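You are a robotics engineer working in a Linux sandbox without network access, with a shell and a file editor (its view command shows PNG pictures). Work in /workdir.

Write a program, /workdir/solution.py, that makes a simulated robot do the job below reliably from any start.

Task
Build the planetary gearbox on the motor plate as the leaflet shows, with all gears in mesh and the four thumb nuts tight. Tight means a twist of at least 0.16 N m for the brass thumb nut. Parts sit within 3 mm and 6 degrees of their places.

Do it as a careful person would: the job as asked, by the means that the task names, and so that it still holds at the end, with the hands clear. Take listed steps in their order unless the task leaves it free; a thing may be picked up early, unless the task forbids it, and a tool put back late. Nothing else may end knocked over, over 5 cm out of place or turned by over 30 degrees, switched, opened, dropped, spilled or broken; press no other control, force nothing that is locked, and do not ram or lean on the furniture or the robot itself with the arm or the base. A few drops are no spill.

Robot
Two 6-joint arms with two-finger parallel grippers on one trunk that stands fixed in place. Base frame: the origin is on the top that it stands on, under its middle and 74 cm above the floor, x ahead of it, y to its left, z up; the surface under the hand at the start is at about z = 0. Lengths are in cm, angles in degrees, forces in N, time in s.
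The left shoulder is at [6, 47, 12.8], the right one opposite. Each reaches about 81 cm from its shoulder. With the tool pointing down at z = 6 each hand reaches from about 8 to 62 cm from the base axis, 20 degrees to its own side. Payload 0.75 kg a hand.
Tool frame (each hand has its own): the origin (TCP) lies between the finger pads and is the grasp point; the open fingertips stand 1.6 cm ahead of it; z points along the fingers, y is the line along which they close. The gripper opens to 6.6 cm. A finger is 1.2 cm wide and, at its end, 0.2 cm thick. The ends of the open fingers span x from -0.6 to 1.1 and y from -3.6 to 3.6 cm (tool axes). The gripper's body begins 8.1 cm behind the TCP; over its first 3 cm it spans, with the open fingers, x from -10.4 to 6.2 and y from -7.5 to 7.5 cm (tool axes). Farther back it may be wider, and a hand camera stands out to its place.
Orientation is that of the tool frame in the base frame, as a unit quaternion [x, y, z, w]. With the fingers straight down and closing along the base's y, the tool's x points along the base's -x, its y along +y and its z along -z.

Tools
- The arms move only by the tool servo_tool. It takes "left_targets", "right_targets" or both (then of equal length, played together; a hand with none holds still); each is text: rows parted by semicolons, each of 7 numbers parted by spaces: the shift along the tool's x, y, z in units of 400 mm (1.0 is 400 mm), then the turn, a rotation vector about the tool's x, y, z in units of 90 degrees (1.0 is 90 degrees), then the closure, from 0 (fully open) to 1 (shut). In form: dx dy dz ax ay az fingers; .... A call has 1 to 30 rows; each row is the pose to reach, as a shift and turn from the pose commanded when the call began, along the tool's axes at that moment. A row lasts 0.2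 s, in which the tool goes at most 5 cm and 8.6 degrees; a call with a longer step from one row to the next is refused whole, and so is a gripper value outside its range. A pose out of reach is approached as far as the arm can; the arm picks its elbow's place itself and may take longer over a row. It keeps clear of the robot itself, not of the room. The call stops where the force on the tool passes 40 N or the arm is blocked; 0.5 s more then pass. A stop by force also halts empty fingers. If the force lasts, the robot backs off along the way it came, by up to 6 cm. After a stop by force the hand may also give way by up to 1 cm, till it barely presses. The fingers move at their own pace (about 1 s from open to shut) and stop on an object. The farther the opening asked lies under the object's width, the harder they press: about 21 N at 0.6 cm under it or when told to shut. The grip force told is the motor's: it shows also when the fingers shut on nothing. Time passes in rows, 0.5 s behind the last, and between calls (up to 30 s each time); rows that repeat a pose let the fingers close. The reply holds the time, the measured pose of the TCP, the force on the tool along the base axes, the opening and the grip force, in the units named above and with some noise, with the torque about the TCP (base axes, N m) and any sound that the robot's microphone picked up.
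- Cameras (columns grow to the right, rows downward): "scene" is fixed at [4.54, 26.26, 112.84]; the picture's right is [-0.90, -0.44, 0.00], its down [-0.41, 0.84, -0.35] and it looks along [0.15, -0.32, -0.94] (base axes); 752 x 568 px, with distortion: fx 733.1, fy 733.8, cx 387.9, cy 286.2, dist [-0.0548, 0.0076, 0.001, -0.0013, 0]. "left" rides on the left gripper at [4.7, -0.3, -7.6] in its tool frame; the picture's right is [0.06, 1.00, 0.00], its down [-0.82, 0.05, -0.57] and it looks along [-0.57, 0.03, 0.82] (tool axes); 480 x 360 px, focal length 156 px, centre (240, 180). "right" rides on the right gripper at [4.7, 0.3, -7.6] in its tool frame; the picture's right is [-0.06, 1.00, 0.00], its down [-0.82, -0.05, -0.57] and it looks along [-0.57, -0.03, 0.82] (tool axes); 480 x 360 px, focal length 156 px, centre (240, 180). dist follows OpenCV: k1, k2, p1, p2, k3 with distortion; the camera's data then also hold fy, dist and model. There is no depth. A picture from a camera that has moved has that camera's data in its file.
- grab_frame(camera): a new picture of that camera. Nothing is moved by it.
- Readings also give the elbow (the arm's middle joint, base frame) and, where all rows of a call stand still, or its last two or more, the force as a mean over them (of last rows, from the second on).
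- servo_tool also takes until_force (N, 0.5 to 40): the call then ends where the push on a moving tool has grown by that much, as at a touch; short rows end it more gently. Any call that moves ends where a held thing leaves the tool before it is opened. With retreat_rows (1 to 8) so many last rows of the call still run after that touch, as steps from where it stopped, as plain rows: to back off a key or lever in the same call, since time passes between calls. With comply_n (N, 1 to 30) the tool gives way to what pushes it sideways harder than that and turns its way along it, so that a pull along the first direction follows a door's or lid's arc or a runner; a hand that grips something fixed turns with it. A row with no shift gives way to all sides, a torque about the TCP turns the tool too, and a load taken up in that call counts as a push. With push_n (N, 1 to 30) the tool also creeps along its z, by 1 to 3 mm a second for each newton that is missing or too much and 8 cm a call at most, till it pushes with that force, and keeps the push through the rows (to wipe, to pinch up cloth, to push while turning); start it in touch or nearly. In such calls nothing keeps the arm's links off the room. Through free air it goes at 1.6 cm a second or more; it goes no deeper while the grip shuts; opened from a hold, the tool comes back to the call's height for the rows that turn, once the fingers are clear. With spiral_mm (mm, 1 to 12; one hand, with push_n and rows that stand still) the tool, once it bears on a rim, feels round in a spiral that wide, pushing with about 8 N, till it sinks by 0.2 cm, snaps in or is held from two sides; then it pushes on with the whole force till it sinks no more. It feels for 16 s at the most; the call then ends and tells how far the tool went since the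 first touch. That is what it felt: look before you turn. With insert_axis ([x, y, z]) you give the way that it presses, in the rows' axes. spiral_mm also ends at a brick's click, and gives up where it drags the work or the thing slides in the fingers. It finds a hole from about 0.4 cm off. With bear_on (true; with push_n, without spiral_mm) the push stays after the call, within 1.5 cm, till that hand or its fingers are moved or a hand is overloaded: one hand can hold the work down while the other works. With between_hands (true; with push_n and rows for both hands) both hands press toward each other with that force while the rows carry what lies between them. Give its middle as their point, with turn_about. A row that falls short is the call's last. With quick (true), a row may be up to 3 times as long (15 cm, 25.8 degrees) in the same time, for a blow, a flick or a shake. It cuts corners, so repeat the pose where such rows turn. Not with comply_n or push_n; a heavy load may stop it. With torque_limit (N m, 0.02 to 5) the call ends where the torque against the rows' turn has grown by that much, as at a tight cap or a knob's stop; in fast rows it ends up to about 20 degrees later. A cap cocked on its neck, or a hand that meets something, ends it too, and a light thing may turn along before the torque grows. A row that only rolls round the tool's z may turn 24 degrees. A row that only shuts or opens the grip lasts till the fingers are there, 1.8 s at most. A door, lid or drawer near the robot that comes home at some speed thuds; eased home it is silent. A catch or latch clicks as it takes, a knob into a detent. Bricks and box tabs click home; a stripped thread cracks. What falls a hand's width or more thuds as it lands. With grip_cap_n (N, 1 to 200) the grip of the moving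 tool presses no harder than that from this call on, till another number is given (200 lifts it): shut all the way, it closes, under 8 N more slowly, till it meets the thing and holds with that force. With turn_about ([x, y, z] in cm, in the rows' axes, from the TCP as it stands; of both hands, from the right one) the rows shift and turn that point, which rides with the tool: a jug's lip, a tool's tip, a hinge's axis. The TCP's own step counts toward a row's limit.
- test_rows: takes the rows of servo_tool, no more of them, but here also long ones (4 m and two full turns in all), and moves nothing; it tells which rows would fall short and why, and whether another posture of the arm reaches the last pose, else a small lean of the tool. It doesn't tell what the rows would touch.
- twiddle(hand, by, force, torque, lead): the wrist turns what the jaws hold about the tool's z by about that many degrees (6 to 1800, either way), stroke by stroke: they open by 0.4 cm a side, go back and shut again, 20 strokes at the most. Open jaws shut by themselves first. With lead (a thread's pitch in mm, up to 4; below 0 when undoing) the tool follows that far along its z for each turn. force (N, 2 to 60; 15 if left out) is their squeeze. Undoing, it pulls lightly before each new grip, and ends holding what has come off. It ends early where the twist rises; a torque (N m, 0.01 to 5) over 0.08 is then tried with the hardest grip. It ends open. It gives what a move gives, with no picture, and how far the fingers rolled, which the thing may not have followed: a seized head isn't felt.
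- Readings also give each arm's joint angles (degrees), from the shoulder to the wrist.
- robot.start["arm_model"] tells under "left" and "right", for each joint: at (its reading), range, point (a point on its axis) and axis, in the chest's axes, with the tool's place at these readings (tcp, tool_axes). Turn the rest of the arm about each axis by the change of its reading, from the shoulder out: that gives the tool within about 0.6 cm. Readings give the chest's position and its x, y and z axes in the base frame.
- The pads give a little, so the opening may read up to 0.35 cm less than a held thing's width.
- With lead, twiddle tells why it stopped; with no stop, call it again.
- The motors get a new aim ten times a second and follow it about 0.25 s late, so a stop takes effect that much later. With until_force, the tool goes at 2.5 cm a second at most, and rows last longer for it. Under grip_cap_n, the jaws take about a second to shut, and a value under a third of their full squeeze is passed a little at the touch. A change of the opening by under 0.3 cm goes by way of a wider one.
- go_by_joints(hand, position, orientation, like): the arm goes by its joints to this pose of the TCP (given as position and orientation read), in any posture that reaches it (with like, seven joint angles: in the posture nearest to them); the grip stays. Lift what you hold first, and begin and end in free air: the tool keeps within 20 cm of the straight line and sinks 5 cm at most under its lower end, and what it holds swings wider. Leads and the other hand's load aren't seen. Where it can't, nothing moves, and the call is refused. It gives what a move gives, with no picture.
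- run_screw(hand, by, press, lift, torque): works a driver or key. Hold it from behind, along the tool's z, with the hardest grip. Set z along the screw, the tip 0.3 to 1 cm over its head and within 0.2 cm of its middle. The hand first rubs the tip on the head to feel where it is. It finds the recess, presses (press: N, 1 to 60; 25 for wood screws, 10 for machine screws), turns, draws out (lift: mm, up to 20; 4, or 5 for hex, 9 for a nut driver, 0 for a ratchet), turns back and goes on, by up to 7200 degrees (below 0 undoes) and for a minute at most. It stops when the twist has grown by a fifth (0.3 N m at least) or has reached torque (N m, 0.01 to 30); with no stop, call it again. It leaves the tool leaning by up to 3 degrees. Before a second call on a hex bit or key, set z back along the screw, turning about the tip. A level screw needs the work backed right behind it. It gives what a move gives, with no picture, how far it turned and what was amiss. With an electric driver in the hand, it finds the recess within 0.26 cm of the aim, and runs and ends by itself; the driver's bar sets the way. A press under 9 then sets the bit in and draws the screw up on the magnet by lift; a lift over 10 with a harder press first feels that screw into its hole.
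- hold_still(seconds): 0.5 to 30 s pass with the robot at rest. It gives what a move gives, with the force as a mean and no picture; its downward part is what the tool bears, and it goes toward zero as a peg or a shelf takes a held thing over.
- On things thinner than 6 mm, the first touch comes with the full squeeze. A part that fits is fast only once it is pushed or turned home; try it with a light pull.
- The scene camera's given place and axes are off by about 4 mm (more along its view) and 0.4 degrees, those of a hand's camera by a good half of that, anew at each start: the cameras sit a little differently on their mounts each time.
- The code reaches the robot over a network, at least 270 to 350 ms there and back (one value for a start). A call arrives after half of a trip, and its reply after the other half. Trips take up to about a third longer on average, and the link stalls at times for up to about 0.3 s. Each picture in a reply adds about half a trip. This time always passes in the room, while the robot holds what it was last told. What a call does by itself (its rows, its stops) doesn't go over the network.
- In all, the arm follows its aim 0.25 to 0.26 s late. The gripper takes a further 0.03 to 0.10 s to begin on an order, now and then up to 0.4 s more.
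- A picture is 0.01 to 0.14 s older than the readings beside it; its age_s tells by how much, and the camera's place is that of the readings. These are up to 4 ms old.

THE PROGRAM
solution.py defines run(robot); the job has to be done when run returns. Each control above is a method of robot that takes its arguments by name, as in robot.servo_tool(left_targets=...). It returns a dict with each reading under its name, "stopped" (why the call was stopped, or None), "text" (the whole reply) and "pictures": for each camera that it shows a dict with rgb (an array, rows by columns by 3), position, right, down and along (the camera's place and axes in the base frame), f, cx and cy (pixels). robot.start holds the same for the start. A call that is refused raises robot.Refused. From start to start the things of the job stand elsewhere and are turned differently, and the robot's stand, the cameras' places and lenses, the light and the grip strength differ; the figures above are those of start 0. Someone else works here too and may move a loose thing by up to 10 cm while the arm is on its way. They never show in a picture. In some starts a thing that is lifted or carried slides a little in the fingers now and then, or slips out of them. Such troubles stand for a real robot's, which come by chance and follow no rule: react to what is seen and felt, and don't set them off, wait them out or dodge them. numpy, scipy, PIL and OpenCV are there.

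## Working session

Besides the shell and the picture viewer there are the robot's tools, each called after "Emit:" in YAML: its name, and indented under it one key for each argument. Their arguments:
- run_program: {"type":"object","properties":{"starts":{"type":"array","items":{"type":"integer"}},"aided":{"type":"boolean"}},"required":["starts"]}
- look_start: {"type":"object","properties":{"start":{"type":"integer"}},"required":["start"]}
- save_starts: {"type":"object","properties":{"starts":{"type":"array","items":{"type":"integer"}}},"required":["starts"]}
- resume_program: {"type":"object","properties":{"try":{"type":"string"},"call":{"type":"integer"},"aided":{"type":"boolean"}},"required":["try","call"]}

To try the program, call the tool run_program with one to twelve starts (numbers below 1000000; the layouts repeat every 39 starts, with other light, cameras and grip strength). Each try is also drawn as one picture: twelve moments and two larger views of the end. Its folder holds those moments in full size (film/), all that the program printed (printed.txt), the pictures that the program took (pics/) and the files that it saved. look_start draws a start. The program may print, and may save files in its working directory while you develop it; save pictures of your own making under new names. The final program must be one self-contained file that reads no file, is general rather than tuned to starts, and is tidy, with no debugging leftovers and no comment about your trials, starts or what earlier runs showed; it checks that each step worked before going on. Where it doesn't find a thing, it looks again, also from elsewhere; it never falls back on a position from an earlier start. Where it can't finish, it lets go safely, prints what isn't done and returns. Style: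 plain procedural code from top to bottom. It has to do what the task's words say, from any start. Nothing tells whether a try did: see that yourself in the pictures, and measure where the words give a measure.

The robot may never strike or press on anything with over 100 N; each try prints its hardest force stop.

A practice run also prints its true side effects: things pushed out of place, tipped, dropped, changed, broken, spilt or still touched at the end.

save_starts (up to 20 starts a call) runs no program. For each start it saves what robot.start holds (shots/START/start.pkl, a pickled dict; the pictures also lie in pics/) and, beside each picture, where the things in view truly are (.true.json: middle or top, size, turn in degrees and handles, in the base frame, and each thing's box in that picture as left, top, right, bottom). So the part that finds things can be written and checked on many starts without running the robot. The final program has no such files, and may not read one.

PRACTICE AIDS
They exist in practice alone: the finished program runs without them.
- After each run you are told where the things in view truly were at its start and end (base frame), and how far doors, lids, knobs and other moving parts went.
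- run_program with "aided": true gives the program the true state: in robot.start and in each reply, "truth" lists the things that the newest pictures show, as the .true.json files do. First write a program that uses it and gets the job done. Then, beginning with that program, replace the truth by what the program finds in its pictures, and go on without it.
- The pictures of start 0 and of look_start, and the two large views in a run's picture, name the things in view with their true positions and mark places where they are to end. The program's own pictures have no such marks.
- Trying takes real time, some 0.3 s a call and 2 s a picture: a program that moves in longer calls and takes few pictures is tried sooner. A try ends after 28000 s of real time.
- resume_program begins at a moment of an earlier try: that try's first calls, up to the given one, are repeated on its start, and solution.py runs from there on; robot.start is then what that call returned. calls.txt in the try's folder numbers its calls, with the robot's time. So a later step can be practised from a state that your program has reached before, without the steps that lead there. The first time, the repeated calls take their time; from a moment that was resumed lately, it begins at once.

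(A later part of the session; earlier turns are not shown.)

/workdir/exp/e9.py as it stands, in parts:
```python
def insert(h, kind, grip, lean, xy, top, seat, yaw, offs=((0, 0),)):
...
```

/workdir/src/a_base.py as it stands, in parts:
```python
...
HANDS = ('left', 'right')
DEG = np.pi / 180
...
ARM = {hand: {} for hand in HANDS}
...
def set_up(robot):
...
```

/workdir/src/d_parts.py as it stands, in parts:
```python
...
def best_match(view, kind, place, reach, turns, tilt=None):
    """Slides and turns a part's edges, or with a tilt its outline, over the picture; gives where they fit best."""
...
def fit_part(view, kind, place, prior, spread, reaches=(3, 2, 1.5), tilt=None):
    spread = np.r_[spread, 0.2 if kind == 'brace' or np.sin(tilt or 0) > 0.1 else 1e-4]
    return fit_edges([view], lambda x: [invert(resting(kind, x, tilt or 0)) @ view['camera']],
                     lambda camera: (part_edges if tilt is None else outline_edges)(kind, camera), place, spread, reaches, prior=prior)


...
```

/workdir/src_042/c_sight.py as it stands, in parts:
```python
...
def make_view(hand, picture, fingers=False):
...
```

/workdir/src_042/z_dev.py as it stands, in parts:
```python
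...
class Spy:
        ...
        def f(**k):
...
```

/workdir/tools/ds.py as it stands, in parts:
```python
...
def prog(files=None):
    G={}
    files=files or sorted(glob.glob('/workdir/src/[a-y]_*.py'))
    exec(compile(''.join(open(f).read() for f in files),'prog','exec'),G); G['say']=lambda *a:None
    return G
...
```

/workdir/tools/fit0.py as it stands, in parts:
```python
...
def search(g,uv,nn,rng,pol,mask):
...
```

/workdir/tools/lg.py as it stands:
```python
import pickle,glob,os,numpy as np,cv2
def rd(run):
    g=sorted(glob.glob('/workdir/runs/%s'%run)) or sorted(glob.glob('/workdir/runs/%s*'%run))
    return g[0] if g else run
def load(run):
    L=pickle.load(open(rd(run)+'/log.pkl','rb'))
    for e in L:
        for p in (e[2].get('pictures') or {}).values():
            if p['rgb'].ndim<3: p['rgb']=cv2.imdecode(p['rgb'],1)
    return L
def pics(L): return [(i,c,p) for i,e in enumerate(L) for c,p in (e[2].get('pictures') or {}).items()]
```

```bash
cd /workdir && cat src/h_job.py
```

```text
# ---------------------------------------------------------------- taking parts up and putting them down

def carry_to(hand, frame, far=False):
    """Brings the held part to a pose; False if it is no longer held, or if a long way is blocked."""
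    goal = within_reach(hand, frame @ invert(ARM[hand]['held']['grip']))
    if far:
        return travel(hand, goal) and holds(hand)
    glide(hand, goal)
    return holds(hand)


def away_from_foot(hand):
    """A step that takes the tool out from the arm's foot, if it is close to it."""
    heading, distance = stance(hand, tool_now(hand))[:2]
    return polar(np.clip(FOOT_RADIUS + 4.5 - distance, 0, 1.5), heading)


def rise(hand, height):
    """Raises the fingertips to this height."""
    tool = tool_now(hand)
    glide(hand, within_reach(hand, shifted(tool, UP * max(height + TIP - tool[2, 3], 0) + away_from_foot(hand))), 1.5)


def let_go(hand, height):
    """Opens the fingers a little, easing the tips off the part if they catch on it, and raises them."""
    arm = ARM[hand]
    opening = max(arm['width'], PARTS[arm['held']['kind']]['grip'][2]) + 0.8
    set_opening(hand, opening)
    for _ in range(3):
        if arm['width'] < opening - 0.25:
            say('   CAUGHT', arm['width'])
            set_opening(hand, 0)
            glide(hand, shifted(tool_now(hand), UP * 0.2))
            set_opening(hand, opening)
    arm['held'] = None
    rise(hand, height)


def take_hold(hand, move, frame):
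    """Shuts the fingers on a part that has this pose; False if they don't hold it."""
    set_opening(hand, 0)
    grip = invert(tool_now(hand)) @ frame
    grip[1, 3] = invert(move['hold'])[1, 3]
    ARM[hand]['held'] = {'kind': move['part']['kind'], 'grip': grip, 'taken': grip, 'tilt': move.get('tilt', 0),
                         'widths': move.get('widths', width_of(move['part']) + np.array([-0.45, 0.35]))}
    return holds(hand)


def study_held(hand):
    """Looks how the part sits in the fingers, and turns a gear's frame so that its x points at a tooth."""
    view, held = look(hand), ARM[hand]['held']
    fit_held(hand, view)
    if held['kind'] in ('planet', 'ring'):
        turn = pose(rot_z(tooth_turn(view, view['tool'] @ held['grip'], held['kind'])), 0)
        held.update(grip=held['grip'] @ turn, taken=held['taken'] @ turn)


def locate(view, part, place, close):
    """Where a picture shows a listed part that is near this place, or None. Notes it if the part has fallen over."""
    kind, tilt = part['kind'], part['tilt'] or None
    fallen = kind in LOOKS and not tilt and fallen_pose(view, kind, place * [1, 1, close, 1])
    if fallen:
        say('   FALLEN', fallen[0] / DEG, fallen[1])
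        part.update(tilt=fallen[0], place=fallen[1][:3] * [1, 1, 0], turn=fallen[1][3], tried=[], doubts=0)
        return None
    turns = np.arange(0, 90, 4) if kind == 'brace' else [0, -15, 15] if tilt else [0]
    spread = 0.08 if tilt else 0.2 if close else 0.25 if view['name'] in JOB['placers'] else 0.6
    fit = fit_part(view, kind, best_match(view, kind, place, 0.5 if close else 1.5, np.array(turns) * DEG, tilt),
                   place * [1, 1, not tilt, 1], [1, 1, spread], tilt=tilt)
    say('   locate', fit['x'][:3], round(fit['x'][3] / DEG, 1), round(fit['share'], 2), int(fit['seen'].sum()), len(fit['seen']), 'by', fit['x'][:3] - place[:3])
    least = 0.4 if close else 0.62 if kind == 'spacer' else 0.56 - 0.04 * min(part['doubts'], 2)
    if fit['share'] > least and fit['seen'].mean() > 0.3:
        return fit['x']
    part.update(tilt=0, evidence=0, weight=0, arms=0, doubts=part['doubts'] + (not tilt))
    JOB['lost'].append(kind)
    return None


def straddle(hand, move, place):
    """Brings the open fingers round a part; gives its pose, or None if it isn't seen between them."""
    part = move['part']
    frame = resting(part['kind'], place, part['tilt'])
    for _ in range(3):
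        if not glide(hand, frame @ move['hold']) and away_from_foot(hand).any():
            glide(hand, shifted(frame @ move['hold'], away_from_foot(hand)))
            glide(hand, frame @ move['hold'], 0.3)
        place = locate(look(hand), part, place, True)
        if place is None:
            return None
        frame = resting(part['kind'], place, part['tilt'])
        miss = abs((invert(tool_now(hand)) @ frame @ move['hold'])[:3, 3])
        if (miss < [0.2, 0.3, 0.22]).all():
            break
    say('   miss', miss)
    return frame if (miss < 0.65).all() else None


def pick(hand, move):
    """Takes a part from the table; False if it isn't there as listed or isn't held."""
    part = move['part']
    kind, listed = part['kind'], np.r_[part['place'], move['turn']]
    part['tried'].append(move['key'])
    want_opening(hand, width_of(part) + OPEN_BY)
    if not travel(hand, within_reach(hand, resting(kind, listed, part['tilt']) @ move['hold'] @ pose(np.eye(3), -UP * HOVER))):
        return False
    view = look(hand)
    place = locate(view, part, listed, False)
    note_parts(view)
    if place is None:
        say('   NOT THERE')
        return False
    part['place'] = place[:3] * [1, 1, 0]
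    if np.linalg.norm(part['place'] - listed[:3]) > 1.2:
        return False
    frame = straddle(hand, move, place)
    if frame is None:
        say('   NOT THERE close')
        rise(hand, HOVER + 1)
        note_parts(look(hand))
        return False
    if take_hold(hand, move, frame):
        glide(hand, shifted(tool_now(hand), UP * 2.5 + away_from_foot(hand)))
    if not holds(hand):
        say('   NOT HELD', ARM[hand]['width'])
        let_go(hand, HOVER + 1)
        return False
    JOB['parts'] = [other for other in JOB['parts'] if other is not part]
    if not part['tilt']:
        study_held(hand)
    return True


def put_down(hand, spots=(), relays=0):
    """Sets the held part on the first of these spots, or else the nearest bare one, that suits its grip; lists it there."""
    held = ARM[hand]['held']
    kind = held['kind']
    for spot in [*spots, *free_spots(kind, [hand], tool_now(hand)[:3, 3])]:
        frames = [resting(kind, np.r_[spot, turn], held['tilt']) for turn in TURNS]
        tools = [frame @ invert(held['grip']) for frame in frames]
        costs = crowding(kind, spot, tools, ARM[hand]['width']) + [strain(hand, tool) for tool in tools]
        frame = frames[costs.argmin()]
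        say('   put', spot, round(costs.min(), 1))
        if holds(hand) and costs.min() < 8 and carry_to(hand, shifted(frame, UP * HOVER), True):
            if carry_to(hand, shifted(frame, UP * 0.6)):
                carry_to(hand, shifted(frame, -UP * 0.3))
            place = apply(tool_now(hand) @ held['grip'], UP * PARTS[kind]['height'] / 2)
            let_go(hand, HOVER + 1)
            JOB['parts'].append(dict(loose_part(kind, place, 20, 1e-3, np.exp(4j * TURNS[costs.argmin()])), relays=relays))
        if not holds(hand):
            return


# ---------------------------------------------------------------- fitting parts on the plate

CLEAR_OF_PINS = PLATE_TOP + PIN_TOP + 1
THREAD_PITCH, STROKE_END = 0.125, 160 * DEG
SNUG, TIGHT = 0.13, 0.16  # N m


def see_plate(hand):
    """Takes a picture, and notes the plate's pose as this arm now finds it."""
    view, held = look(hand), ARM[hand]['held']
    bare = dict(view, image=view['image'].copy())
    bare['image'][cv2.dilate(np.uint8(mask_of(view, 'ring') > 0), np.ones((5, 5))) > 0] = np.nan
    if held and held['kind'] != 'ring':
        rim = np.concatenate([circle(radius + 0.2, z, 16)[:, :3] for radius, z in PARTS[held['kind']]['profile']])
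        cover(bare, camera_mount(hand), apply(held['grip'], rim))
    fit = fit_plate(bare, invert(plate_frame()) @ view['camera'], (7, 4, 2, 2), np.r_[[0.5 * DEG] * 3, [0.25] * 3])
    say('   plate', fit['x'] * [57, 57, 57, 1, 1, 1], fit['sides'], round(fit['share'], 2), int(fit['seen'].sum()))
    ARM[hand]['plate'] = view['camera'] @ invert(fit['camera'])
    return dict(view, camera=fit['camera'])


def meshing_turn(kind, index, turn, phase):
    """The turn near this one at which a gear's teeth fall between those already there, plus a share of a tooth."""
    toward = (index + 0.5) * np.pi / 2
    if kind == 'planet':
        wanted = toward + np.pi - (np.pi - (toward - JOB['sun turn']) * 12) / 18
    elif kind == 'ring':
        wanted = toward + (toward - JOB['sun turn']) * 12 / 48
    else:
        return turn
    pitch = 2 * np.pi / PARTS[kind]['teeth']
    return turn + wrap(wanted - turn, pitch) + phase * pitch


def over_seat(hand, move, height):
    """The pose of a part that stands over its seat, this high above the plate."""
    kind, index = move['part']['kind'], move['index']
    turn = meshing_turn(kind, index, move['end turn'] - JOB['plate'][2], move.get('phase', 0))
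    return ARM[hand]['plate'] @ standing(np.r_[seat_of(kind, index)[:2], height, turn])


def held_place(hand, move):
    """The held part's foot: how far it is off its seat's axis along the plate's x and y, and how high above the plate."""
    foot = (invert(ARM[hand]['plate']) @ tool_now(hand) @ ARM[hand]['held']['grip'])[:3, 3]
    return foot - seat_of(move['part']['kind'], move['index']) * [1, 1, 0]


def stir_down(hand, move, height, stir, lead=0):
    """Stirs the held part down to a height, aiming beside its seat by lead; True if it gets there."""
    held = ARM[hand]['held']
    wiggle = {'planet': 2.5, 'ring': 1, 'brace': 1}.get(held['kind'], 0) * DEG
    work_in(hand, held['grip'][:3, 3], over_seat(hand, move, height)[:3, 3] + lead, stir, wiggle)
    say('   worked', held_place(hand, move), round(height, 2), force(hand))
    return held_place(hand, move)[2] < height + 0.2


def enter(hand, move):
    """Works the held part onto its pin, or its teeth between the others; False if it won't go or is lost."""
    kind, lead = move['part']['kind'], np.zeros(3)
    entry, stops = PARTS[kind]['entry'], ARM[hand]['stops']
    for attempt, move['phase'] in enumerate((0, 0, 0.25, -0.25, 0.5, 0)):
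        if not carry_to(hand, over_seat(hand, move, entry + 1)) or ARM[hand]['stops'] > stops + 1:
            return False
        fit_held(hand, see_plate(hand))
        say('   above', held_place(hand, move), tru(kind, over_seat(hand, move, 0)))
        sunk = stir_down(hand, move, entry - 0.5, 0.25 + 0.04 * attempt, lead)
        if kind == 'nut':
            sunk = np.hypot(*held_place(hand, move)[:2]) < 0.22
        elif sunk and entry == PIN_TOP:
            stir_down(hand, move, entry - 1.2, 0.15)
            sunk = held_place(hand, move)[2] < entry - 0.8
        if sunk:
            return holds(hand)
        lead = np.clip(lead - 0.6 * held_place(hand, move), -0.3, 0.3) * [1, 1, 0]
    return False


def rock_down(hand, move):
    """Lowers the ring while turning it to and fro by more than a tooth, so that every planet finds a gap."""
    shares, grip = np.linspace(0, 1, 41)[1:], ARM[hand]['held']['grip']
    frames = [over_seat(hand, move, max(0.8 - 1.4 * share, -0.1)) @ pose(rot_z(10 * DEG * np.sin(4 * np.pi * share)), 0) for share in shares]
    follow(hand, [joints_for(hand, frame @ invert(grip)) for frame in frames])


def press_home(hand, move):
    """Lowers a part that has gone in to its seat, stirring where it sticks; True if the arm feels it there."""
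    seat = PARTS[move['part']['kind']]['seat']
    if move['part']['kind'] == 'ring':
        rock_down(hand, move)
    carry_to(hand, over_seat(hand, move, seat - 0.2))
    for stir in (0.15, 0.25, 0):
        if not holds(hand):
            break
        see_plate(hand)
        x, y, height = held_place(hand, move)
        say('   down', held_place(hand, move), force(hand), tru(move['part']['kind'], over_seat(hand, move, 0)))
        if height < seat + 0.25 and np.hypot(x, y) < 0.5:
            return True
        if stir:
            stir_down(hand, move, seat - 0.3, stir)
    return False


def tighten(hand):
    """Twists the held nut on in small steps until it resists well; gives the twist that was read twice."""
    twists = [0, 0]
    for _ in range(9):
        if twists[-2] < TIGHT + 0.09 and not roll(hand, ARM[hand]['q'][5] + 6 * DEG, 3 * DEG):
            twists = sorted(twists + [ARM[hand]['twist']])
    say('   twists', np.array(twists[2:]))
    return twists[-2]


def screw_down(hand, move):
    """Runs the nut down stroke by stroke. True when it has come the whole way and, gripped anew, is found tight."""
    arm, nut = ARM[hand], PARTS['nut']
    trim, snug = np.zeros(6), False
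    for _ in range(20):
        start = arm['q'][5]
        if snug and tighten(hand) > TIGHT + 0.05:
            return move['turns'] > 4.5
        snug = not snug and 'torque' in (roll(hand, STROKE_END, 12 * DEG, torque_limit=SNUG) or '')
        move['turns'] = move.get('turns', 0) + (arm['q'][5] - start) / (2 * np.pi)
        say('   stroke', round(move['turns'], 2), snug, held_place(hand, move), arm['width'], 'tz %.2f' % arm['twist'])
        height = max(PIN_TOP - move['turns'] * THREAD_PITCH, nut['seat'])
        aim = joints_for(hand, over_seat(hand, move, height + nut['grip'][0] + TIP) @ pose(facing(0), 0))
        want_opening(hand, nut['grip'][2] + 0.85)
        rest_at(hand, aim + trim)
        roll(hand, 0 if snug else -STROKE_END, 23 * DEG)
        trim += 0.3 * (aim - arm['q'])
        want_opening(hand, 0)
        rest_at(hand, aim + trim)
        if not holds(hand):
            break
    return False


def seat_gap(hand, move):
    """Looks at a part that has been let go; gives how far it stands over its seat, or None if the picture doesn't tell."""
    kind, view = move['part']['kind'], see_plate(hand)
    if kind in ('sun', 'planet'):
        JOB['sun turn'] = tooth_turn(view, pose(np.eye(3), seat_of('sun', 0)), 'sun')
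    place = np.r_[seat_of(kind, move['index']), 45 * DEG]
    fit = fit_part(view, kind, place, place, [0.05, 0.05, 0.5], (5, 3, 2, 1.5))
    say('   seated', fit['x'][:3] - place[:3], round(fit['share'], 2), tru(kind, over_seat(hand, move, 0)))
    return fit['x'][2] - place[2] if fit['share'] > (0.72 if kind == 'ring' else 0.55) and kind != 'spacer' else None


def fit_on(hand, move):
    """Fits the held part and checks it; takes it again where it doesn't sit. False if it is lost or still in the hand."""
    arm, kind = ARM[hand], move['part']['kind']
    arm['plate'] = plate_frame()
    if not carry_to(hand, over_seat(hand, move, PIN_TOP + 2), True):
        return False
    fit_held(hand, see_plate(hand))
    if PARTS[kind]['entry'] < PIN_TOP:
        carry_to(hand, over_seat(hand, move, PIN_TOP + 1))
    for attempt in range(1 if kind == 'ring' else 3):
        entered = holds(hand) and enter(hand, move)
        if holds(hand) and not entered:
            return False
        felt = entered and (screw_down if kind == 'nut' else press_home)(hand, move)
        height = held_place(hand, move)[2] if holds(hand) else PARTS[kind]['seat'] + 0.4 * (kind == 'nut')
        let_go(hand, CLEAR_OF_PINS)
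        gap = seat_gap(hand, move)
        if gap is None and felt and (kind in ('planet', 'spacer', 'nut') or attempt == 2):
            return True
        if gap is not None and (gap < 0.65 if felt else gap < 0.45 and kind != 'nut'):
            return True
        say('   RETRY', kind, felt, gap, height)
        know_command(hand)
        frame = over_seat(hand, move, height if gap is None else PARTS[kind]['seat'] + gap)
        glide(hand, frame @ move['hold'])
        if not take_hold(hand, move, frame):
            return False
        study_held(hand)
    return False


# ---------------------------------------------------------------- the job

def count_left(kind):
    """How many parts of a kind are not fitted yet."""
    return PARTS[kind]['count'] - sum(done == kind for done, index in JOB['built'])


def count_loose(kind):
    """How many parts of a kind are listed without doubt."""
    return sum(part['evidence'] > 1.2 and not part['doubts'] for part in candidates(kind))


def look_round(kind, near, wanted):
    """Looks from over a place until so many loose parts of a kind are known; False if they aren't."""
    hand = min(HANDS, key=lambda one: np.hypot(*(near - ARM[one]['shoulder'])[:2]) - 12 * (one == JOB['busy']))
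    heading, distance = stance(hand, pose(facing(0), near))[:2]
    for yaw in (0, 100, -100):
        if count_loose(kind) < wanted:
            take_turn(hand)
            want_opening(hand, FULL_OPENING)
            travel(hand, within_reach(hand, stance_pose(hand, [heading, max(distance, 19), 25, yaw * DEG, 5 * DEG])))
            note_parts(look(hand))
            say('   look round', yaw, count_loose(kind), wanted)
    return count_loose(kind) >= wanted


def look_everywhere():
    JOB['surveys'] += 1
    for view in survey((0, 50, -50)[JOB['surveys'] % 3]):
        note_parts(dict(view, camera=shifted(view['camera'], JOB['scene shift'] * (view['name'] == 'scene'))))


def empty_hand(hand, spots=(), relays=0):
    """Sets down what the hand still holds, and looks for it if it has slipped out."""
    if holds(hand):
        say('ASIDE' if not len(spots) else '   relay')
        put_down(hand, spots, relays)
    if ARM[hand]['held'] and not holds(hand):
        kind, place = ARM[hand]['held']['kind'], tool_now(hand)[:3, 3]
        say('LOST', kind, place, ARM[hand]['width'])
        JOB['lost'].append(kind)
        let_go(hand, CLEAR_OF_PINS)
        found = look_round(kind, place, count_loose(kind) + 1)
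        if kind in LOOKS and np.hypot(*(place - JOB['plate'])[:2]) < 18:
            JOB['fell near plate'], JOB['plate searches'] = True, 0 if found else 3
        say('   ', [(t['centre'], t['tilt']) for t in JOB['robot'].truth if t['name'] == NAMES[kind]])


def take_off_plate(kind):
    """Looks over the gearbox from all round for a part that has fallen onto it, and sets it on the table."""
    hand, views = min(JOB['placers'], key=lambda one: np.hypot(*(JOB['plate'] - ARM[one]['shoulder'])[:2])), []
    take_turn(hand)
    want_opening(hand, FULL_OPENING)
    for yaw in (140, 70, 0, -70, -140):
        tool = plate_viewpoint(hand, 0, 16, yaw, 0)
        travel(hand, within_reach(hand, shifted(tool, 4 * tool[:3, 0] * [1, 1, 0])))
        views.append(see_plate(hand))
    score, middle, tilt, turn = stray_pose(views, kind)
    lie = about_middle(kind, middle, tilt, turn)
    cost, hold, opening = stray_grasp(hand, kind, plate_frame() @ lie)
    say('STRAY', kind, round(score, 2), middle, round(tilt / DEG), round(cost, 1), round(opening, 1), [(np.round(t['centre'] - plate_frame()[:3, 3], 1), t['tilt']) for t in JOB['robot'].truth if t['name'] == NAMES[kind] and t['centre'][2] > 5])
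    if score < LOOKS[kind]['stray'] or cost > 8:
        JOB['plate searches'] = 0
        return
    clear = lie @ hold @ pose(np.eye(3), -UP * (PIN_TOP + 1.5 - middle[2]))
    want_opening(hand, opening)
    if travel(hand, within_reach(hand, plate_frame() @ clear)):
        for _ in range(2):
            see_plate(hand)
            glide(hand, ARM[hand]['plate'] @ lie @ hold, 0.7)
        say('   miss', (invert(tool_now(hand)) @ ARM[hand]['plate'] @ lie @ hold)[:3, 3], force(hand))
        move = {'part': loose_part(kind, middle, 0, 0, 0), 'hold': hold, 'tilt': tilt, 'widths': (0.9, 6)}
        if take_hold(hand, move, ARM[hand]['plate'] @ lie):
            JOB['plate searches'] = 0
        else:
            set_opening(hand, opening)
            ARM[hand]['held'] = None
        say('   width', ARM[hand]['width'], holds(hand))
        glide(hand, within_reach(hand, ARM[hand]['plate'] @ clear), 0.7)
        empty_hand(hand)


def make_move(move):
    """Takes a part onto the plate or to another spot, and looks for it if it isn't there."""
    part, hand = move['part'], move['key'][0]
    say('MOVE', part['kind'], part['place'][:2], hand, move['key'][1], move.get('index', move.get('spots')), round(move['cost'], 1), round(part['tilt'] / DEG), tru(part['kind'], pose(np.eye(3), part['place'])))
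    take_turn(hand)
    if not pick(hand, move):
        look_round(part['kind'], part['place'], count_left(part['kind']))
    elif 'index' in move and fit_on(hand, move):
        JOB['built'].append((part['kind'], move['index']))
    else:
        JOB['misfits'] += 'index' in move and holds(hand)
        empty_hand(hand, move.get('spots', ()), part['relays'] + bool(move.get('spots')))


def fit_all(kind):
    """Gets all parts of a kind onto the plate; False if that can't be done."""
    JOB.update({'surveys': 0, 'misfits': 0, 'plate searches': 0, 'fell near plate': False})
    for _ in range(5 * PARTS[kind]['count'] + 12):
        if not count_left(kind) or JOB['misfits'] > 5 or any(holds(hand) for hand in HANDS):
            break
        move = choose_move(kind)
        if JOB['plate searches']:
            JOB['plate searches'] -= 1
            take_off_plate(kind)
        elif move and move['part']['doubts'] <= JOB['surveys']:
            make_move(move)
        elif JOB['surveys'] < 3:
            say('SURVEY')
            look_everywhere()
            JOB['plate searches'] = int(JOB['fell near plate'] and count_loose(kind) < count_left(kind))
        else:
            break
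    return not count_left(kind)


def run(robot):
    set_up(robot)
    try:
        if not get_ready():
            print('The motor plate was not found.')
        else:
            for kind in PARTS:
                if not fit_all(kind):
                    break
    except robot.Refused as refusal:
        print('The robot refused a call:', refusal)
    for hand in HANDS:
        if holds(hand):
            put_down(hand)
    take_turn(None)
    left = ['%d %s' % (count_left(kind), kind) for kind in PARTS if count_left(kind)]
    print('Not fitted: ' + ', '.join(left) if left else 'The gearbox is built and its four nuts are tight.')
```

```bash
cd /workdir && cp -r src src_043 && cat tools/seatev2.py && echo ------- && cat tools/mp2.py && echo ------- && cat tools/ds.py && echo ------- && cat tools/sm.sh && ls runs | tail -14 && df -h /workdir | tail -1; cat /tmp/ed.py
```

```text
import sys,re; sys.path.insert(0,'/workdir/tools')
from ds import *
G=prog(); globals().update({k:v for k,v in G.items() if not k.startswith('__')})
D=[d for d in pickle.load(open('/workdir/seat.pkl','rb')) if d['kind']=='spacer']
def view(d):
    rgb=cv2.imdecode(d['png'],1); im=cv2.GaussianBlur(rgb.astype(np.float32),(0,0),0.55); im[np.unpackbits(d['nan']).reshape(im.shape[:2])>0]=np.nan
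    return dict(image=im,camera=d['camera'],f=d['f'],centre=d['centre'],rgb=rgb)
def test(view,seat):
    x, y = view['camera'][:2, 3] - seat[:2]
    turns=np.arctan2(y,x)+np.linspace(-80,80,13)*DEG
    hub,wall=(sample(view['image'], project(view, view['camera'], seat+polar(r,turns,z))[None])[0].mean(-1) for r,z in((1.15,1.2),(0.56,2.6)))
    m=np.nanmedian(hub)
    return (np.nanmin(hub)-np.nanmin(wall))/(np.nanmax(hub)-np.nanmin(wall)), np.nanmean(wall)/m, np.isfinite(hub).mean()
R=[]
for d in D:
    v=view(d); R.append((*test(v,seat_of('spacer',d['index'])),d['run'],d['n']))
for k,sg in ((0,1),(1,-1),(2,1)):
    print([(round(float(r[k]),2),r[3].replace('_start','/'),r[4]) for r in sorted(R,key=lambda r:sg*r[k])[:7]])
-------
import sys,re; sys.path.insert(0,'/workdir/tools')
from ds import *
G=prog(); ims=[];lab=[]
for run in sys.argv[1:]:
    d=rd(run); s=min(int(re.findall(r'state_(\d+)',f)[0]) for f in glob.glob(d+'/state_*.pkl'))
    arm,job=pickle.load(open(d+'/state_%d.pkl'%s,'rb'))
    L,V=views(G,run,s+1); v=[v for v in V if v['name']=='scene'][-1]
    xs,ys=np.arange(75,-5,-0.25),np.arange(60,-60,-0.25)
    pts=np.dstack([*np.meshgrid(xs,ys,indexing='ij'),np.zeros((len(xs),len(ys)))])
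    top=np.nan_to_num(G['sample'](v['image'],G['project'](v,G['shifted'](v['camera'],job['scene shift']),pts)))[...,::-1].astype(np.uint8).copy()
    room=np.load(d+'/room.npz')['room'].astype(float); h=(room<0).sum(0)
    hh=h[np.round((xs+20)*2).astype(int)][:,np.round((ys+100)*2).astype(int)]
    col=cv2.applyColorMap(np.uint8(hh*10),cv2.COLORMAP_JET); top[hh>0]=(top[hh>0]*0.5+col[hh>0]*0.5)
    for p in job['parts']:
        c=(int((60-p['place'][1])*4),int((75-p['place'][0])*4)); cv2.circle(top,c,int(G['radius_of'](p['kind'])*4)+2,(0,160,0) if p['evidence']>1.2 else (255,0,255),1)
    ims.append(top); lab.append(run)
mont(ims,'/workdir/view/a.png',3,1,lab)
-------
"""load a run's views with its final calibration into the program's namespace"""
import sys,os,glob,pickle,numpy as np,cv2
sys.path.insert(0,'/workdir/tools')
from lg import *; from mont import mont
np.set_printoptions(precision=2,suppress=True,linewidth=200)
def prog(files=None):
    G={}
    files=files or sorted(glob.glob('/workdir/src/[a-y]_*.py'))
    exec(compile(''.join(open(f).read() for f in files),'prog','exec'),G); G['say']=lambda *a:None
    return G
KIND={'sun gear':'sun','planet gear':'planet','pin spacer':'spacer','planet bearing':'bearing','ring gear':'ring','cross brace':'brace','brass thumb nut':'nut'}
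def truth(L,upto=70):
    T=[]
    for e in L[:upto]:
        for t in e[2].get('truth') or []:
            if t['name'] in KIND and not any(k==KIND[t['name']] and np.hypot(*(p[:2]-t['centre'][:2]))<1 for k,p in T): T.append((KIND[t['name']],np.array(t['centre'])))
    return T
def views(G,run,upto=70):
    L=load(run)[:upto]
    class R: start=L[0][2]
    G['set_up'](R)
    for h in G['HANDS']: G['ARM'][h].update(L[-1][3][h]); G['ARM'][h]['width']=6.6
    G['JOB']['plate']=L[-1][4]
    V=[]
    for i,c,p in pics(L):
        v=G['plain_view'](c,p) if c=='scene' else G['make_view'](c,p)
        v['name']=c; v['i']=i; v['rgb']=p['rgb']; V.append(v)
    return L,V
-------
#!/bin/bash
# short summary of a batch
for d in /workdir/runs/$1_*; do echo "== $(basename $d) $(grep -c seated $d/trace.txt) seated, $(grep ' t ' $d/trace.txt | tail -1) $(tail -1 $d/printed.txt | cut -c1-80)"; grep -E "LOST|NOT |SURVEY|Error|!! |RETRY|ASIDE|CAUGHT|SLID" $d/trace.txt | sed 's/servo_tool//; s/the commanded pose is now the measured one//' | cut -c1-${2:-130} | head -${3:-7}; done
042_start27
042_start28
043_start110
043_start111
043_start112
043_start113
043_start114
043_start115
043_start116
043_start117
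043_start118
043_start119
043_start120
043_start121
/dev/vda        252G   14G   68G  17% /
def sub(f, a, b):
    s = open('/workdir/src/' + f).read()
    assert s.count(a) == 1, (f, a, s.count(a))
    open('/workdir/src/' + f, 'w').write(s.replace(a, b))
```

```bash
cd /workdir && grep -n "spacer" runs/043_start112/trace.txt | head; awk '/MOVE spacer/{c++} c>=1 && /MOVE brace/{exit} c>=1' runs/043_start112/trace.txt | cut -c1-170 | head -70
```

```text
207: 278 MOVE spacer [16.79 -5.33] left (0, 0) 3 0.0 0 TRUE [16.3, -5.5] yaw 60.0 tilt 0 z 0.0
226: 296 MOVE spacer [29.45 -1.4 ] left (0, 0) 1 0.0 0 TRUE [28.9, -1.7] yaw 134.0 tilt 0 z 0.0
245: 314 MOVE spacer [ 21.77 -17.22] right (10, 0) 2 0.6 0 TRUE [21.4, -17.5] yaw -10.0 tilt 0 z 0.0
253: 323 LOST spacer [26.    4.06 14.52] 0.0
266: 344 STRAY spacer 0.28 [ 5.15 -0.7   2.5 ] 120 1.9 2.2 [(array([ 2.2, -2.9,  2.7]), 0), (array([-3.1,  2.4,  2.7]), 0)]
268: 344 MOVE spacer [ 22.13 -14.43] right (10, 0) 2 2.6 0 TRUE [21.7, -14.7] yaw -44.0 tilt 180 z 0.0
287: 364 MOVE spacer [ 18.61 -34.11] right (0, 0) [array([18., -6.,  0.])] 4.5 0 TRUE [25.8, 7.3] yaw -35.0 tilt 180 z 7.1
295: 373 MOVE spacer [36.67  7.41] left (30, 0) [array([15., 15.,  0.])] 20.2 0 TRUE [37.8, 9.3] yaw 147.0 tilt 0 z 0.0
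303: 385 MOVE spacer [16.98 -0.12] left (0, 0) 0 2.0 0 TRUE [25.8, 7.3] yaw -35.0 tilt 180 z 7.1
311: 394 MOVE spacer [ 18.98 -35.35] right (0, 0) [array([18., -6.,  0.])] 7.7 0 TRUE [25.8, 7.3] yaw -35.0 tilt 180 z 7.1
 278 MOVE spacer [16.79 -5.33] left (0, 0) 3 0.0 0 TRUE [16.3, -5.5] yaw 60.0 tilt 0 z 0.0
 280    rests ['0: 1.96 1.00', '90: 1.02 0.50'] 1.0
 280    locate [16.97 -5.55 -0.41] 285.5 0.89 72 72 by [ 0.18 -0.21 -0.41]
 282    rests ['0: 1.75 0.90', '90: 0.81 0.36'] 1.0
 282    locate [17.01 -5.49 -0.25] 285.5 0.93 72 72 by [0.04 0.06 0.16]
 282    miss [0.03 0.07 0.08]
 285    held [-0.14 -0.19 -0.   -0.03  0.   -0.01] 0.7 1.22
 287    plate [-0.01 -0.1   0.04 -0.03 -0.02  0.01] 4 0.85 48
 287    held [-0.04  0.25 -0.   -0.04  0.02 -0.01] 0.63 1.22
 289    plate [ 0.01 -0.1   0.05 -0.03  0.   -0.01] 4 0.89 44
 289    held [ 0.18 -0.02  0.   -0.04  0.01 -0.  ] 0.7 1.22
 289    above [ 0.   -0.05  6.7 ] TRUE [31.1, 7.3] yaw 74.0 tilt 0 z 12.7
 290    worked [0.03 0.04 5.14] 5.16 [0.9, -0.6, 1.2]
 291    worked [0.05 0.05 4.42] 4.46 [-0.1, 2.1, -1.0]
 293    plate [ 0.08 -0.17 -0.02 -0.02  0.01  0.03] 0 0.9 29
 293    down [0.06 0.01 1.39] [2.5, -4.5, 2.5] TRUE [31.1, 7.4] yaw 74.0 tilt 0 z 7.4
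 296    plate [-0.03 -0.07  0.05 -0.05 -0.04  0.  ] 4 0.98 44
 296    seated [0.04 0.   0.12] 0.32 TRUE [31.1, 7.4] yaw 74.0 tilt 0 z 7.1
 296 t 541.0
 296 MOVE spacer [29.45 -1.4 ] left (0, 0) 1 0.0 0 TRUE [28.9, -1.7] yaw 134.0 tilt 0 z 0.0
 298    rests ['0: 1.92 1.00', '90: 0.91 0.44'] 1.0
 298    locate [29.46 -1.58 -0.42] 272.8 0.86 72 72 by [ 0.01 -0.18 -0.42]
 300    rests ['0: 1.61 0.82', '90: 0.92 0.46'] 1.0
 300    locate [29.46 -1.54 -0.24] 272.8 0.83 72 72 by [0.   0.04 0.19]
 300    miss [0.06 0.09 0.17]
 303    held [-0.2  -0.29 -0.   -0.05 -0.   -0.01] 0.64 1.22
 305    plate [-0.08  0.09  0.02  0.06 -0.02 -0.01] 3 0.96 75
 305    held [ 0.66 -0.15  0.   -0.07  0.01  0.03] 0.78 1.2
 307    plate [-0.09  0.04  0.04  0.08 -0.03  0.  ] 3 0.97 74
 307    held [-0.11 -0.11  0.   -0.07  0.01  0.01] 0.57 1.2
 307    above [0.02 0.02 6.8 ] TRUE [25.8, 12.7] yaw 132.0 tilt 1 z 12.8
 308    worked [0.08 0.04 5.17] 5.16 [-1.4, 1.6, -0.3]
 309    worked [0.05 0.04 4.48] 4.46 [-0.4, 1.1, 1.1]
 311    plate [-0.1  -0.02  0.03  0.03 -0.01  0.02] 2 0.97 60
 311    down [ 0.05 -0.07  1.4 ] [-0.3, 1.1, 12.2] TRUE [25.8, 12.7] yaw 132.0 tilt 0 z 7.4
 314    plate [0.05 0.1  0.08 0.03 0.02 0.06] 3 0.93 71
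 314    seated [-0.02  0.01 -0.04] 0.38 TRUE [25.8, 12.7] yaw 137.0 tilt 0 z 7.1
 314 t 571.7
 314 MOVE spacer [ 21.77 -17.22] right (10, 0) 2 0.6 0 TRUE [21.4, -17.5] yaw -10.0 tilt 0 z 0.0
 317    rests ['0: 2.04 0.98', '90: 1.07 0.44'] 1.0
 317    locate [ 21.78 -17.23  -0.07] 62.1 0.94 72 72 by [ 0.01 -0.01 -0.07]
 319    rests ['0: 2.06 1.00', '90: 1.30 0.48'] 1.0
 319    locate [ 21.8  -17.23  -0.1 ] 62.1 0.96 72 72 by [ 0.02 -0.01 -0.03]
 319    miss [0.07 0.07 0.01]
 322    held [ 0.04 -0.27 -0.   -0.    0.03 -0.03] 0.82 1.18
 323 !! servo_tool stopped in row 10 (right hand): the held thing left the tool; the commanded pose is now the measured one {}
 323 LOST spacer [26.    4.06 14.52] 0.0
 328    look round 0 0 1
 330    look round 100 0 1
 333    look round -100 0 1
 333     [([31.1, 7.4, 8.4], 0), ([21.7, -14.7, 1.3], 180), ([37.8, 9.3, 1.3], 0), ([25.8, 12.7, 8.4], 0)]
 333 t 610.2
 336    plate [-0.16  0.02  0.3   0.05 -0.1  -0.01] 3 0.88 91
 338    plate [-0.06 -0.03  0.13  0.07 -0.01 -0.03] 3 0.96 81
 340    plate [-0.03  0.06 -0.01  0.06 -0.01  0.03] 2 0.93 71
 342    plate [-0.04  0.06  0.04  0.04  0.01  0.02] 2 0.95 80
 344    plate [ 0.01  0.1   0.    0.03 -0.06  0.  ] 3 0.63 81
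 344    strays [(np.float64(0.26), array([ 4.9, -2.2,  2.4]), 120, 288), (np.float64(0.28), array([4.75, 0.25, 2.95]), 150, 180), (np.float64(0.24), array([ 5.35, -1.25, 
 344    lies None
 344 STRAY spacer 0.28 [ 5.15 -0.7   2.5 ] 120 1.9 2.2 [(array([ 2.2, -2.9,  2.7]), 0), (array([-3.1,  2.4,  2.7]), 0)]
 344 t 634.8
 344 MOVE spacer [ 22.13 -14.43] right (10, 0) 2 2.6 0 TRUE [21.7, -14.7] yaw -44.0 tilt 180 z 0.0
 348    rests ['0: 2.08 1.00', '90: 1.16 0.52'] 1.0
 348    locate [ 22.11 -14.4   -0.09] 63.7 0.94 72 72 by [-0.03  0.03 -0.09]
 350    rests ['0: 2.04 1.00', '90: 1.38 0.60'] 0.94
 350    locate [ 22.13 -14.44  -0.06] 63.7 0.93 72 72 by [ 0.02 -0.04  0.03]
 350    miss [0.01 0.05 0.01]
 353    held [-0.36 -0.55  0.   -0.02  0.   -0.07] 0.91 1.16
 355    plate [-0.05 -0.02  0.06  0.    0.01 -0.02] 3 0.88 89
 355    held [-0.18 -0.27  0.   -0.03  0.02 -0.07] 0.88 1.16
```

```bash
cd /workdir && python - <<'E'
import re,glob,numpy as np
R={}
for d in sorted(glob.glob('runs/04[0-3]_*')+glob.glob('runs/03[5-9]_*')):
    try: T=open(d+'/trace.txt').read().split('\n')
    except: continue
    kind=None
    for i,l in enumerate(T):
        m=re.search(r'MOVE (\w+)',l)
        if m: kind=m.group(1)
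        m=re.search(r'worked \[(.*?)\] ([\d.]+)',l)
        if m and abs(float(m.group(2))-4.46)<0.01:
            v=np.array(m.group(1).split(),float)
            if v[2]<4.86: R.setdefault(kind,[]).append((round(float(np.hypot(*v[:2])),2),d[5:],l[:4]))
for k,v in R.items():
    v.sort(reverse=True); print(k,len(v),v[:8])
E
```

```text
bearing 163 [(0.13, '043_start118', ' 122'), (0.13, '042_start23', ' 229'), (0.13, '039_start109', ' 145'), (0.12, '037_start12', ' 120'), (0.11, '043_start113', ' 105'), (0.11, '043_start111', ' 122'), (0.11, '042_start21', ' 328'), (0.11, '037_start14', ' 144')]
spacer 114 [(0.48, '043_start112', ' 446'), (0.16, '042_start19', ' 343'), (0.14, '036_start1', ' 397'), (0.12, '043_start118', ' 313'), (0.12, '042_start19', ' 419'), (0.12, '036_start3', ' 385'), (0.11, '043_start119', ' 324'), (0.11, '043_start117', ' 302')]
brace 32 [(0.12, '043_start120', ' 388'), (0.1, '042_start20', ' 656'), (0.1, '035_start103', ' 354'), (0.09, '042_start28', ' 359'), (0.09, '042_start27', ' 715'), (0.09, '042_start25', ' 409'), (0.09, '042_start20', ' 680'), (0.09, '035_start100', ' 391')]
```

```bash
cd /workdir && python tools/seatev2.py 2>&1 | tail -4; grep -n "locate" runs/043_start112/trace.txt | tail -22 | cut -c1-150 | head -12; sed -n '/^ 43[0-9] MOVE spacer/,/MOVE brace/p' runs/043_start112/trace.txt | cut -c1-160 | head -30
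```

```text
[(0.21, '043/112', 455), (0.36, '043/112', 364), (0.37, '043/121', 457), (0.38, '033/83', 352), (0.38, '033/73', 332), (0.39, '042/25', 339), (0.39, '035/81', 297)]
[(0.41, '042/25', 357), (0.37, '033/57', 360), (0.36, '042/19', 424), (0.33, '035/102', 365), (0.31, '033/94', 435), (0.3, '035/102', 344), (0.3, '035/104', 507)]
[(1.0, '033/53', 280), (1.0, '033/53', 298), (1.0, '033/53', 316), (1.0, '033/53', 337), (1.0, '033/57', 301), (1.0, '033/57', 319), (1.0, '033/57', 339)]
333: 424    locate [37.87  9.74 -0.52] 176.8 0.6 72 72 by [-0.14  0.   -0.27]
370: 457    locate [33.84 27.63  0.02] 263.1 0.95 149 156 by [0.01 0.3  0.02]
371: 459    locate [33.84 27.68  0.04] 263.1 0.87 144 156 by [0.01 0.05 0.02]
432: 515    locate [11.75 11.57 -0.11] 224.7 0.97 153 156 by [-0.02 -0.07 -0.11]
433: 517    locate [11.75 11.65 -0.05] 224.6 0.9 143 156 by [-0.01  0.08  0.06]
471: 552    locate [11.9  11.98 -0.05] 240.3 0.95 151 156 by [ 0.06  0.16 -0.05]
472: 554    locate [11.91 11.99 -0.04] 240.3 0.9 143 156 by [0.02 0.01 0.02]
493: 573    locate [46.43 41.09  0.19] -8.6 0.99 120 120 by [-0.32  0.23  0.19]
495: 575    locate [46.4  41.13  0.13] -8.6 0.88 120 120 by [-0.03  0.04 -0.06]
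497: 577    locate [46.45 41.12  0.1 ] -8.6 0.88 120 120 by [ 0.05 -0.01 -0.03]
499: 579    locate [46.4  41.13  0.16] -8.6 0.92 120 120 by [-0.05  0.01  0.06]
522: 629    locate [38.27 48.79  0.15] 2.7 0.93 120 120 by [-0.18  0.27  0.15]
```

```bash
cd /workdir && sed -n '303,369p' runs/043_start112/trace.txt | cut -c1-170
```

```text
 385 MOVE spacer [16.98 -0.12] left (0, 0) 0 2.0 0 TRUE [25.8, 7.3] yaw -35.0 tilt 180 z 7.1
 387    rests ['0: 0.43 0.24', '90: 0.14 0.10'] 0.92
 387    locate [16.23 -1.23  0.01] 286.8 0.24 72 72 by [-0.75 -1.11  0.01]
 387    NOT THERE
 389    look round 0 0 1
 391    look round 100 0 1
 394    look round -100 0 1
 394 t 748.5
 394 MOVE spacer [ 18.98 -35.35] right (0, 0) [array([18., -6.,  0.])] 7.7 0 TRUE [25.8, 7.3] yaw -35.0 tilt 180 z 7.1
 398    rests ['0: 1.15 0.52', '90: 1.28 0.68'] 0.91
 398    locate [ 18.38 -34.24   0.04] 86.9 0.44 72 72 by [-0.6   1.11  0.04]
 398    NOT THERE
 400    look round 0 0 1
 402    look round 100 0 1
 405    look round -100 0 1
 405 t 778.5
 405 MOVE spacer [4.91 1.8 ] right (-30, 0) [array([15., -6.,  0.])] 82.0 0 TRUE [25.8, 7.3] yaw -35.0 tilt 180 z 7.1
 407    rests ['0: 0.66 0.26', '90: 0.87 0.44'] 0.71
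 407    locate [ 4.81  2.61 -0.17] 28.6 0.31 72 72 by [-0.1   0.82 -0.17]
 407    NOT THERE
 409    look round 0 0 1
 412    look round 100 0 1
 415    look round -100 0 1
 415 t 804.9
 415 MOVE spacer [38.39 10.77] left (10, 0) 0 4.3 0 TRUE [37.8, 9.3] yaw 147.0 tilt 0 z 0.0
 420    rests ['0: 1.12 0.56', '90: 0.79 0.42'] 0.63
 420    locate [37.98  9.71 -0.31] 176.8 0.65 72 72 by [-0.41 -1.06 -0.31]
 422    rests ['0: 1.33 0.76', '90: 1.01 0.58'] 0.43
 422    locate [38.01  9.74 -0.24] 176.8 0.58 72 72 by [0.03 0.03 0.07]
 424    rests ['0: 1.37 0.78', '90: 1.01 0.56'] 0.42
 424    locate [37.87  9.74 -0.52] 176.8 0.6 72 72 by [-0.14  0.   -0.27]
 424    miss [0.03 0.16 0.1 ]
 427    held [-0.47  0.06 -0.    0.04 -0.01 -0.04] 0.66 1.18
 430    plate [-0.12 -0.01  0.   -0.01 -0.    0.  ] 3 0.97 68
 430    held [-1.06  1.4  -0.    0.06 -0.05  0.07] 0.65 1.18
 432    plate [-0.07  0.    0.01 -0.03 -0.    0.03] 3 0.94 67
 432    held [-0.86 -0.54 -0.    0.2  -0.03  0.02] 0.47 1.18
 432    above [-0.22  0.03  6.4 ] TRUE [30.8, 13.1] yaw -88.0 tilt 1 z 12.8
 433    worked [-0.18 -0.07  5.15] 5.16 [-0.1, 0.5, 4.0]
 434    worked [-0.09 -0.2   5.15] 4.46 [-1.7, 1.9, 13.7]
 436    plate [-0.05 -0.    0.04 -0.02  0.    0.02] 3 0.95 63
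 436    held [-0.1   0.08 -0.    0.12 -0.03  0.05] 0.61 1.16
 436    above [-0.11 -0.09  6.53] TRUE [30.8, 13.0] yaw -86.0 tilt 1 z 12.9
 437    worked [-0.05  0.04  5.14] 5.16 [-0.1, 0.5, 5.2]
 438    worked [ 0.04 -0.11  5.14] 4.46 [-3.6, 4.6, 13.4]
 440    plate [ 0.01 -0.03  0.01 -0.01  0.    0.03] 3 0.93 69
 440    held [-0.33  1.56 -0.    0.03 -0.06  0.08] 0.56 1.16
 440    above [-0.27  0.24  6.36] TRUE [30.8, 13.1] yaw -86.0 tilt 1 z 12.9
 441    worked [-0.14  0.08  5.15] 5.16 [-2.0, 1.5, 5.7]
 442    worked [ 0.   -0.09  5.12] 4.46 [-3.1, 3.8, 15.9]
 444    plate [-0.02  0.    0.02 -0.04  0.03  0.03] 3 0.95 63
 444    held [-0.04 -0.38 -0.    0.2  -0.02 -0.01] 0.61 1.16
 444    above [-0.07 -0.1   6.27] TRUE [30.8, 13.1] yaw -85.0 tilt 2 z 12.7
 445    worked [-0.33  0.4   4.82] 5.16 [-2.7, 2.8, 0.3]
 446    worked [-0.26  0.4   4.11] 4.46 [-4.2, 7.0, 2.3]
 448    plate [-0.05 -0.   -0.01 -0.02  0.04  0.05] 2 0.96 55
 448    down [-0.12  0.3   1.61] [-5.9, 9.2, 16.6] TRUE [30.7, 13.6] yaw -83.0 tilt 1 z 8.2
 449    worked [-0.13  0.29  1.59] 1.02 [-7.3, 11.0, 15.1]
 450    plate [-0.05 -0.   -0.02 -0.01  0.02  0.05] 2 0.96 55
 450    down [-0.13  0.31  1.58] [-7.3, 11.0, 15.1] TRUE [30.7, 13.6] yaw -82.0 tilt 1 z 8.2
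 451    worked [-0.09  0.27  1.52] 1.02 [-6.2, 9.6, 15.5]
 452    plate [-0.03  0.01 -0.04 -0.05  0.05  0.06] 2 1.0 54
 452    down [-0.11  0.24  1.53] [-6.2, 9.6, 15.5] TRUE [30.7, 13.6] yaw -83.0 tilt 1 z 8.2
 455    plate [-0.06 -0.03 -0.05 -0.    0.    0.03] 3 1.0 63
 455    seated [-0.02 -0.01 -0.31] 0.31 TRUE [30.7, 13.6] yaw -85.0 tilt 0 z 8.3
 455 t 889.7
 455 MOVE brace [33.83 27.33] left (0, 0) 0 0.1 0 TRUE [33.7, 27.3] yaw -7.0 tilt 0 z 0.0
```

```bash
cd /workdir && cat tools/lg.py | head -40; cat > /tmp/t1.py <<'E'
import sys; sys.path.insert(0,'/workdir/tools')
from ds import *
G=prog(); globals().update({k:v for k,v in G.items() if not k.startswith('__')})
L=load('043_start112')
class R: start=L[0][2]
set_up(R)
place=np.array([38.39,10.77,0,176.8*DEG])
for lock in (0,1):
  place=np.array([38.39,10.77,0,176.8*DEG])
  for n,call in enumerate((420,422,424)):
    for h in HANDS: ARM[h].update(L[call][3][h])
    p=[p for i,c,p in pics(L[:call+1]) if i==call][0]
    v=make_view('left',p)
    start=best_match(v,'spacer',place,0.5 if n else 1.5,[0])
    fits=[fit_part(v,'spacer',start,place,[1,1,s]) for s in (0.2 if n else 0.25,0.05)]
    print(call,[(f['x'][:3],round(f['share'],2)) for f in fits])
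    place=fits[lock]['x']
E
python /tmp/t1.py
```

```text
import pickle,glob,os,numpy as np,cv2
def rd(run):
    g=sorted(glob.glob('/workdir/runs/%s'%run)) or sorted(glob.glob('/workdir/runs/%s*'%run))
    return g[0] if g else run
def load(run):
    L=pickle.load(open(rd(run)+'/log.pkl','rb'))
    for e in L:
        for p in (e[2].get('pictures') or {}).values():
            if p['rgb'].ndim<3: p['rgb']=cv2.imdecode(p['rgb'],1)
    return L
def pics(L): return [(i,c,p) for i,e in enumerate(L) for c,p in (e[2].get('pictures') or {}).items()]
420 [(array([37.98,  9.71, -0.31]), np.float64(0.67)), (array([38.1 ,  9.73, -0.02]), np.float64(0.64))]
422 [(array([38.01,  9.74, -0.23]), np.float64(0.54)), (array([37.98,  9.74, -0.3 ]), np.float64(0.54))]
424 [(array([37.89,  9.74, -0.47]), np.float64(0.57)), (array([38.01,  9.75, -0.2 ]), np.float64(0.62))]
420 [(array([37.98,  9.71, -0.31]), np.float64(0.67)), (array([38.1 ,  9.73, -0.02]), np.float64(0.64))]
422 [(array([38.08,  9.75, -0.1 ]), np.float64(0.6)), (array([38.12,  9.74, -0.04]), np.float64(0.57))]
424 [(array([38.08,  9.75, -0.08]), np.float64(0.64)), (array([38.1 ,  9.75, -0.06]), np.float64(0.64))]
```

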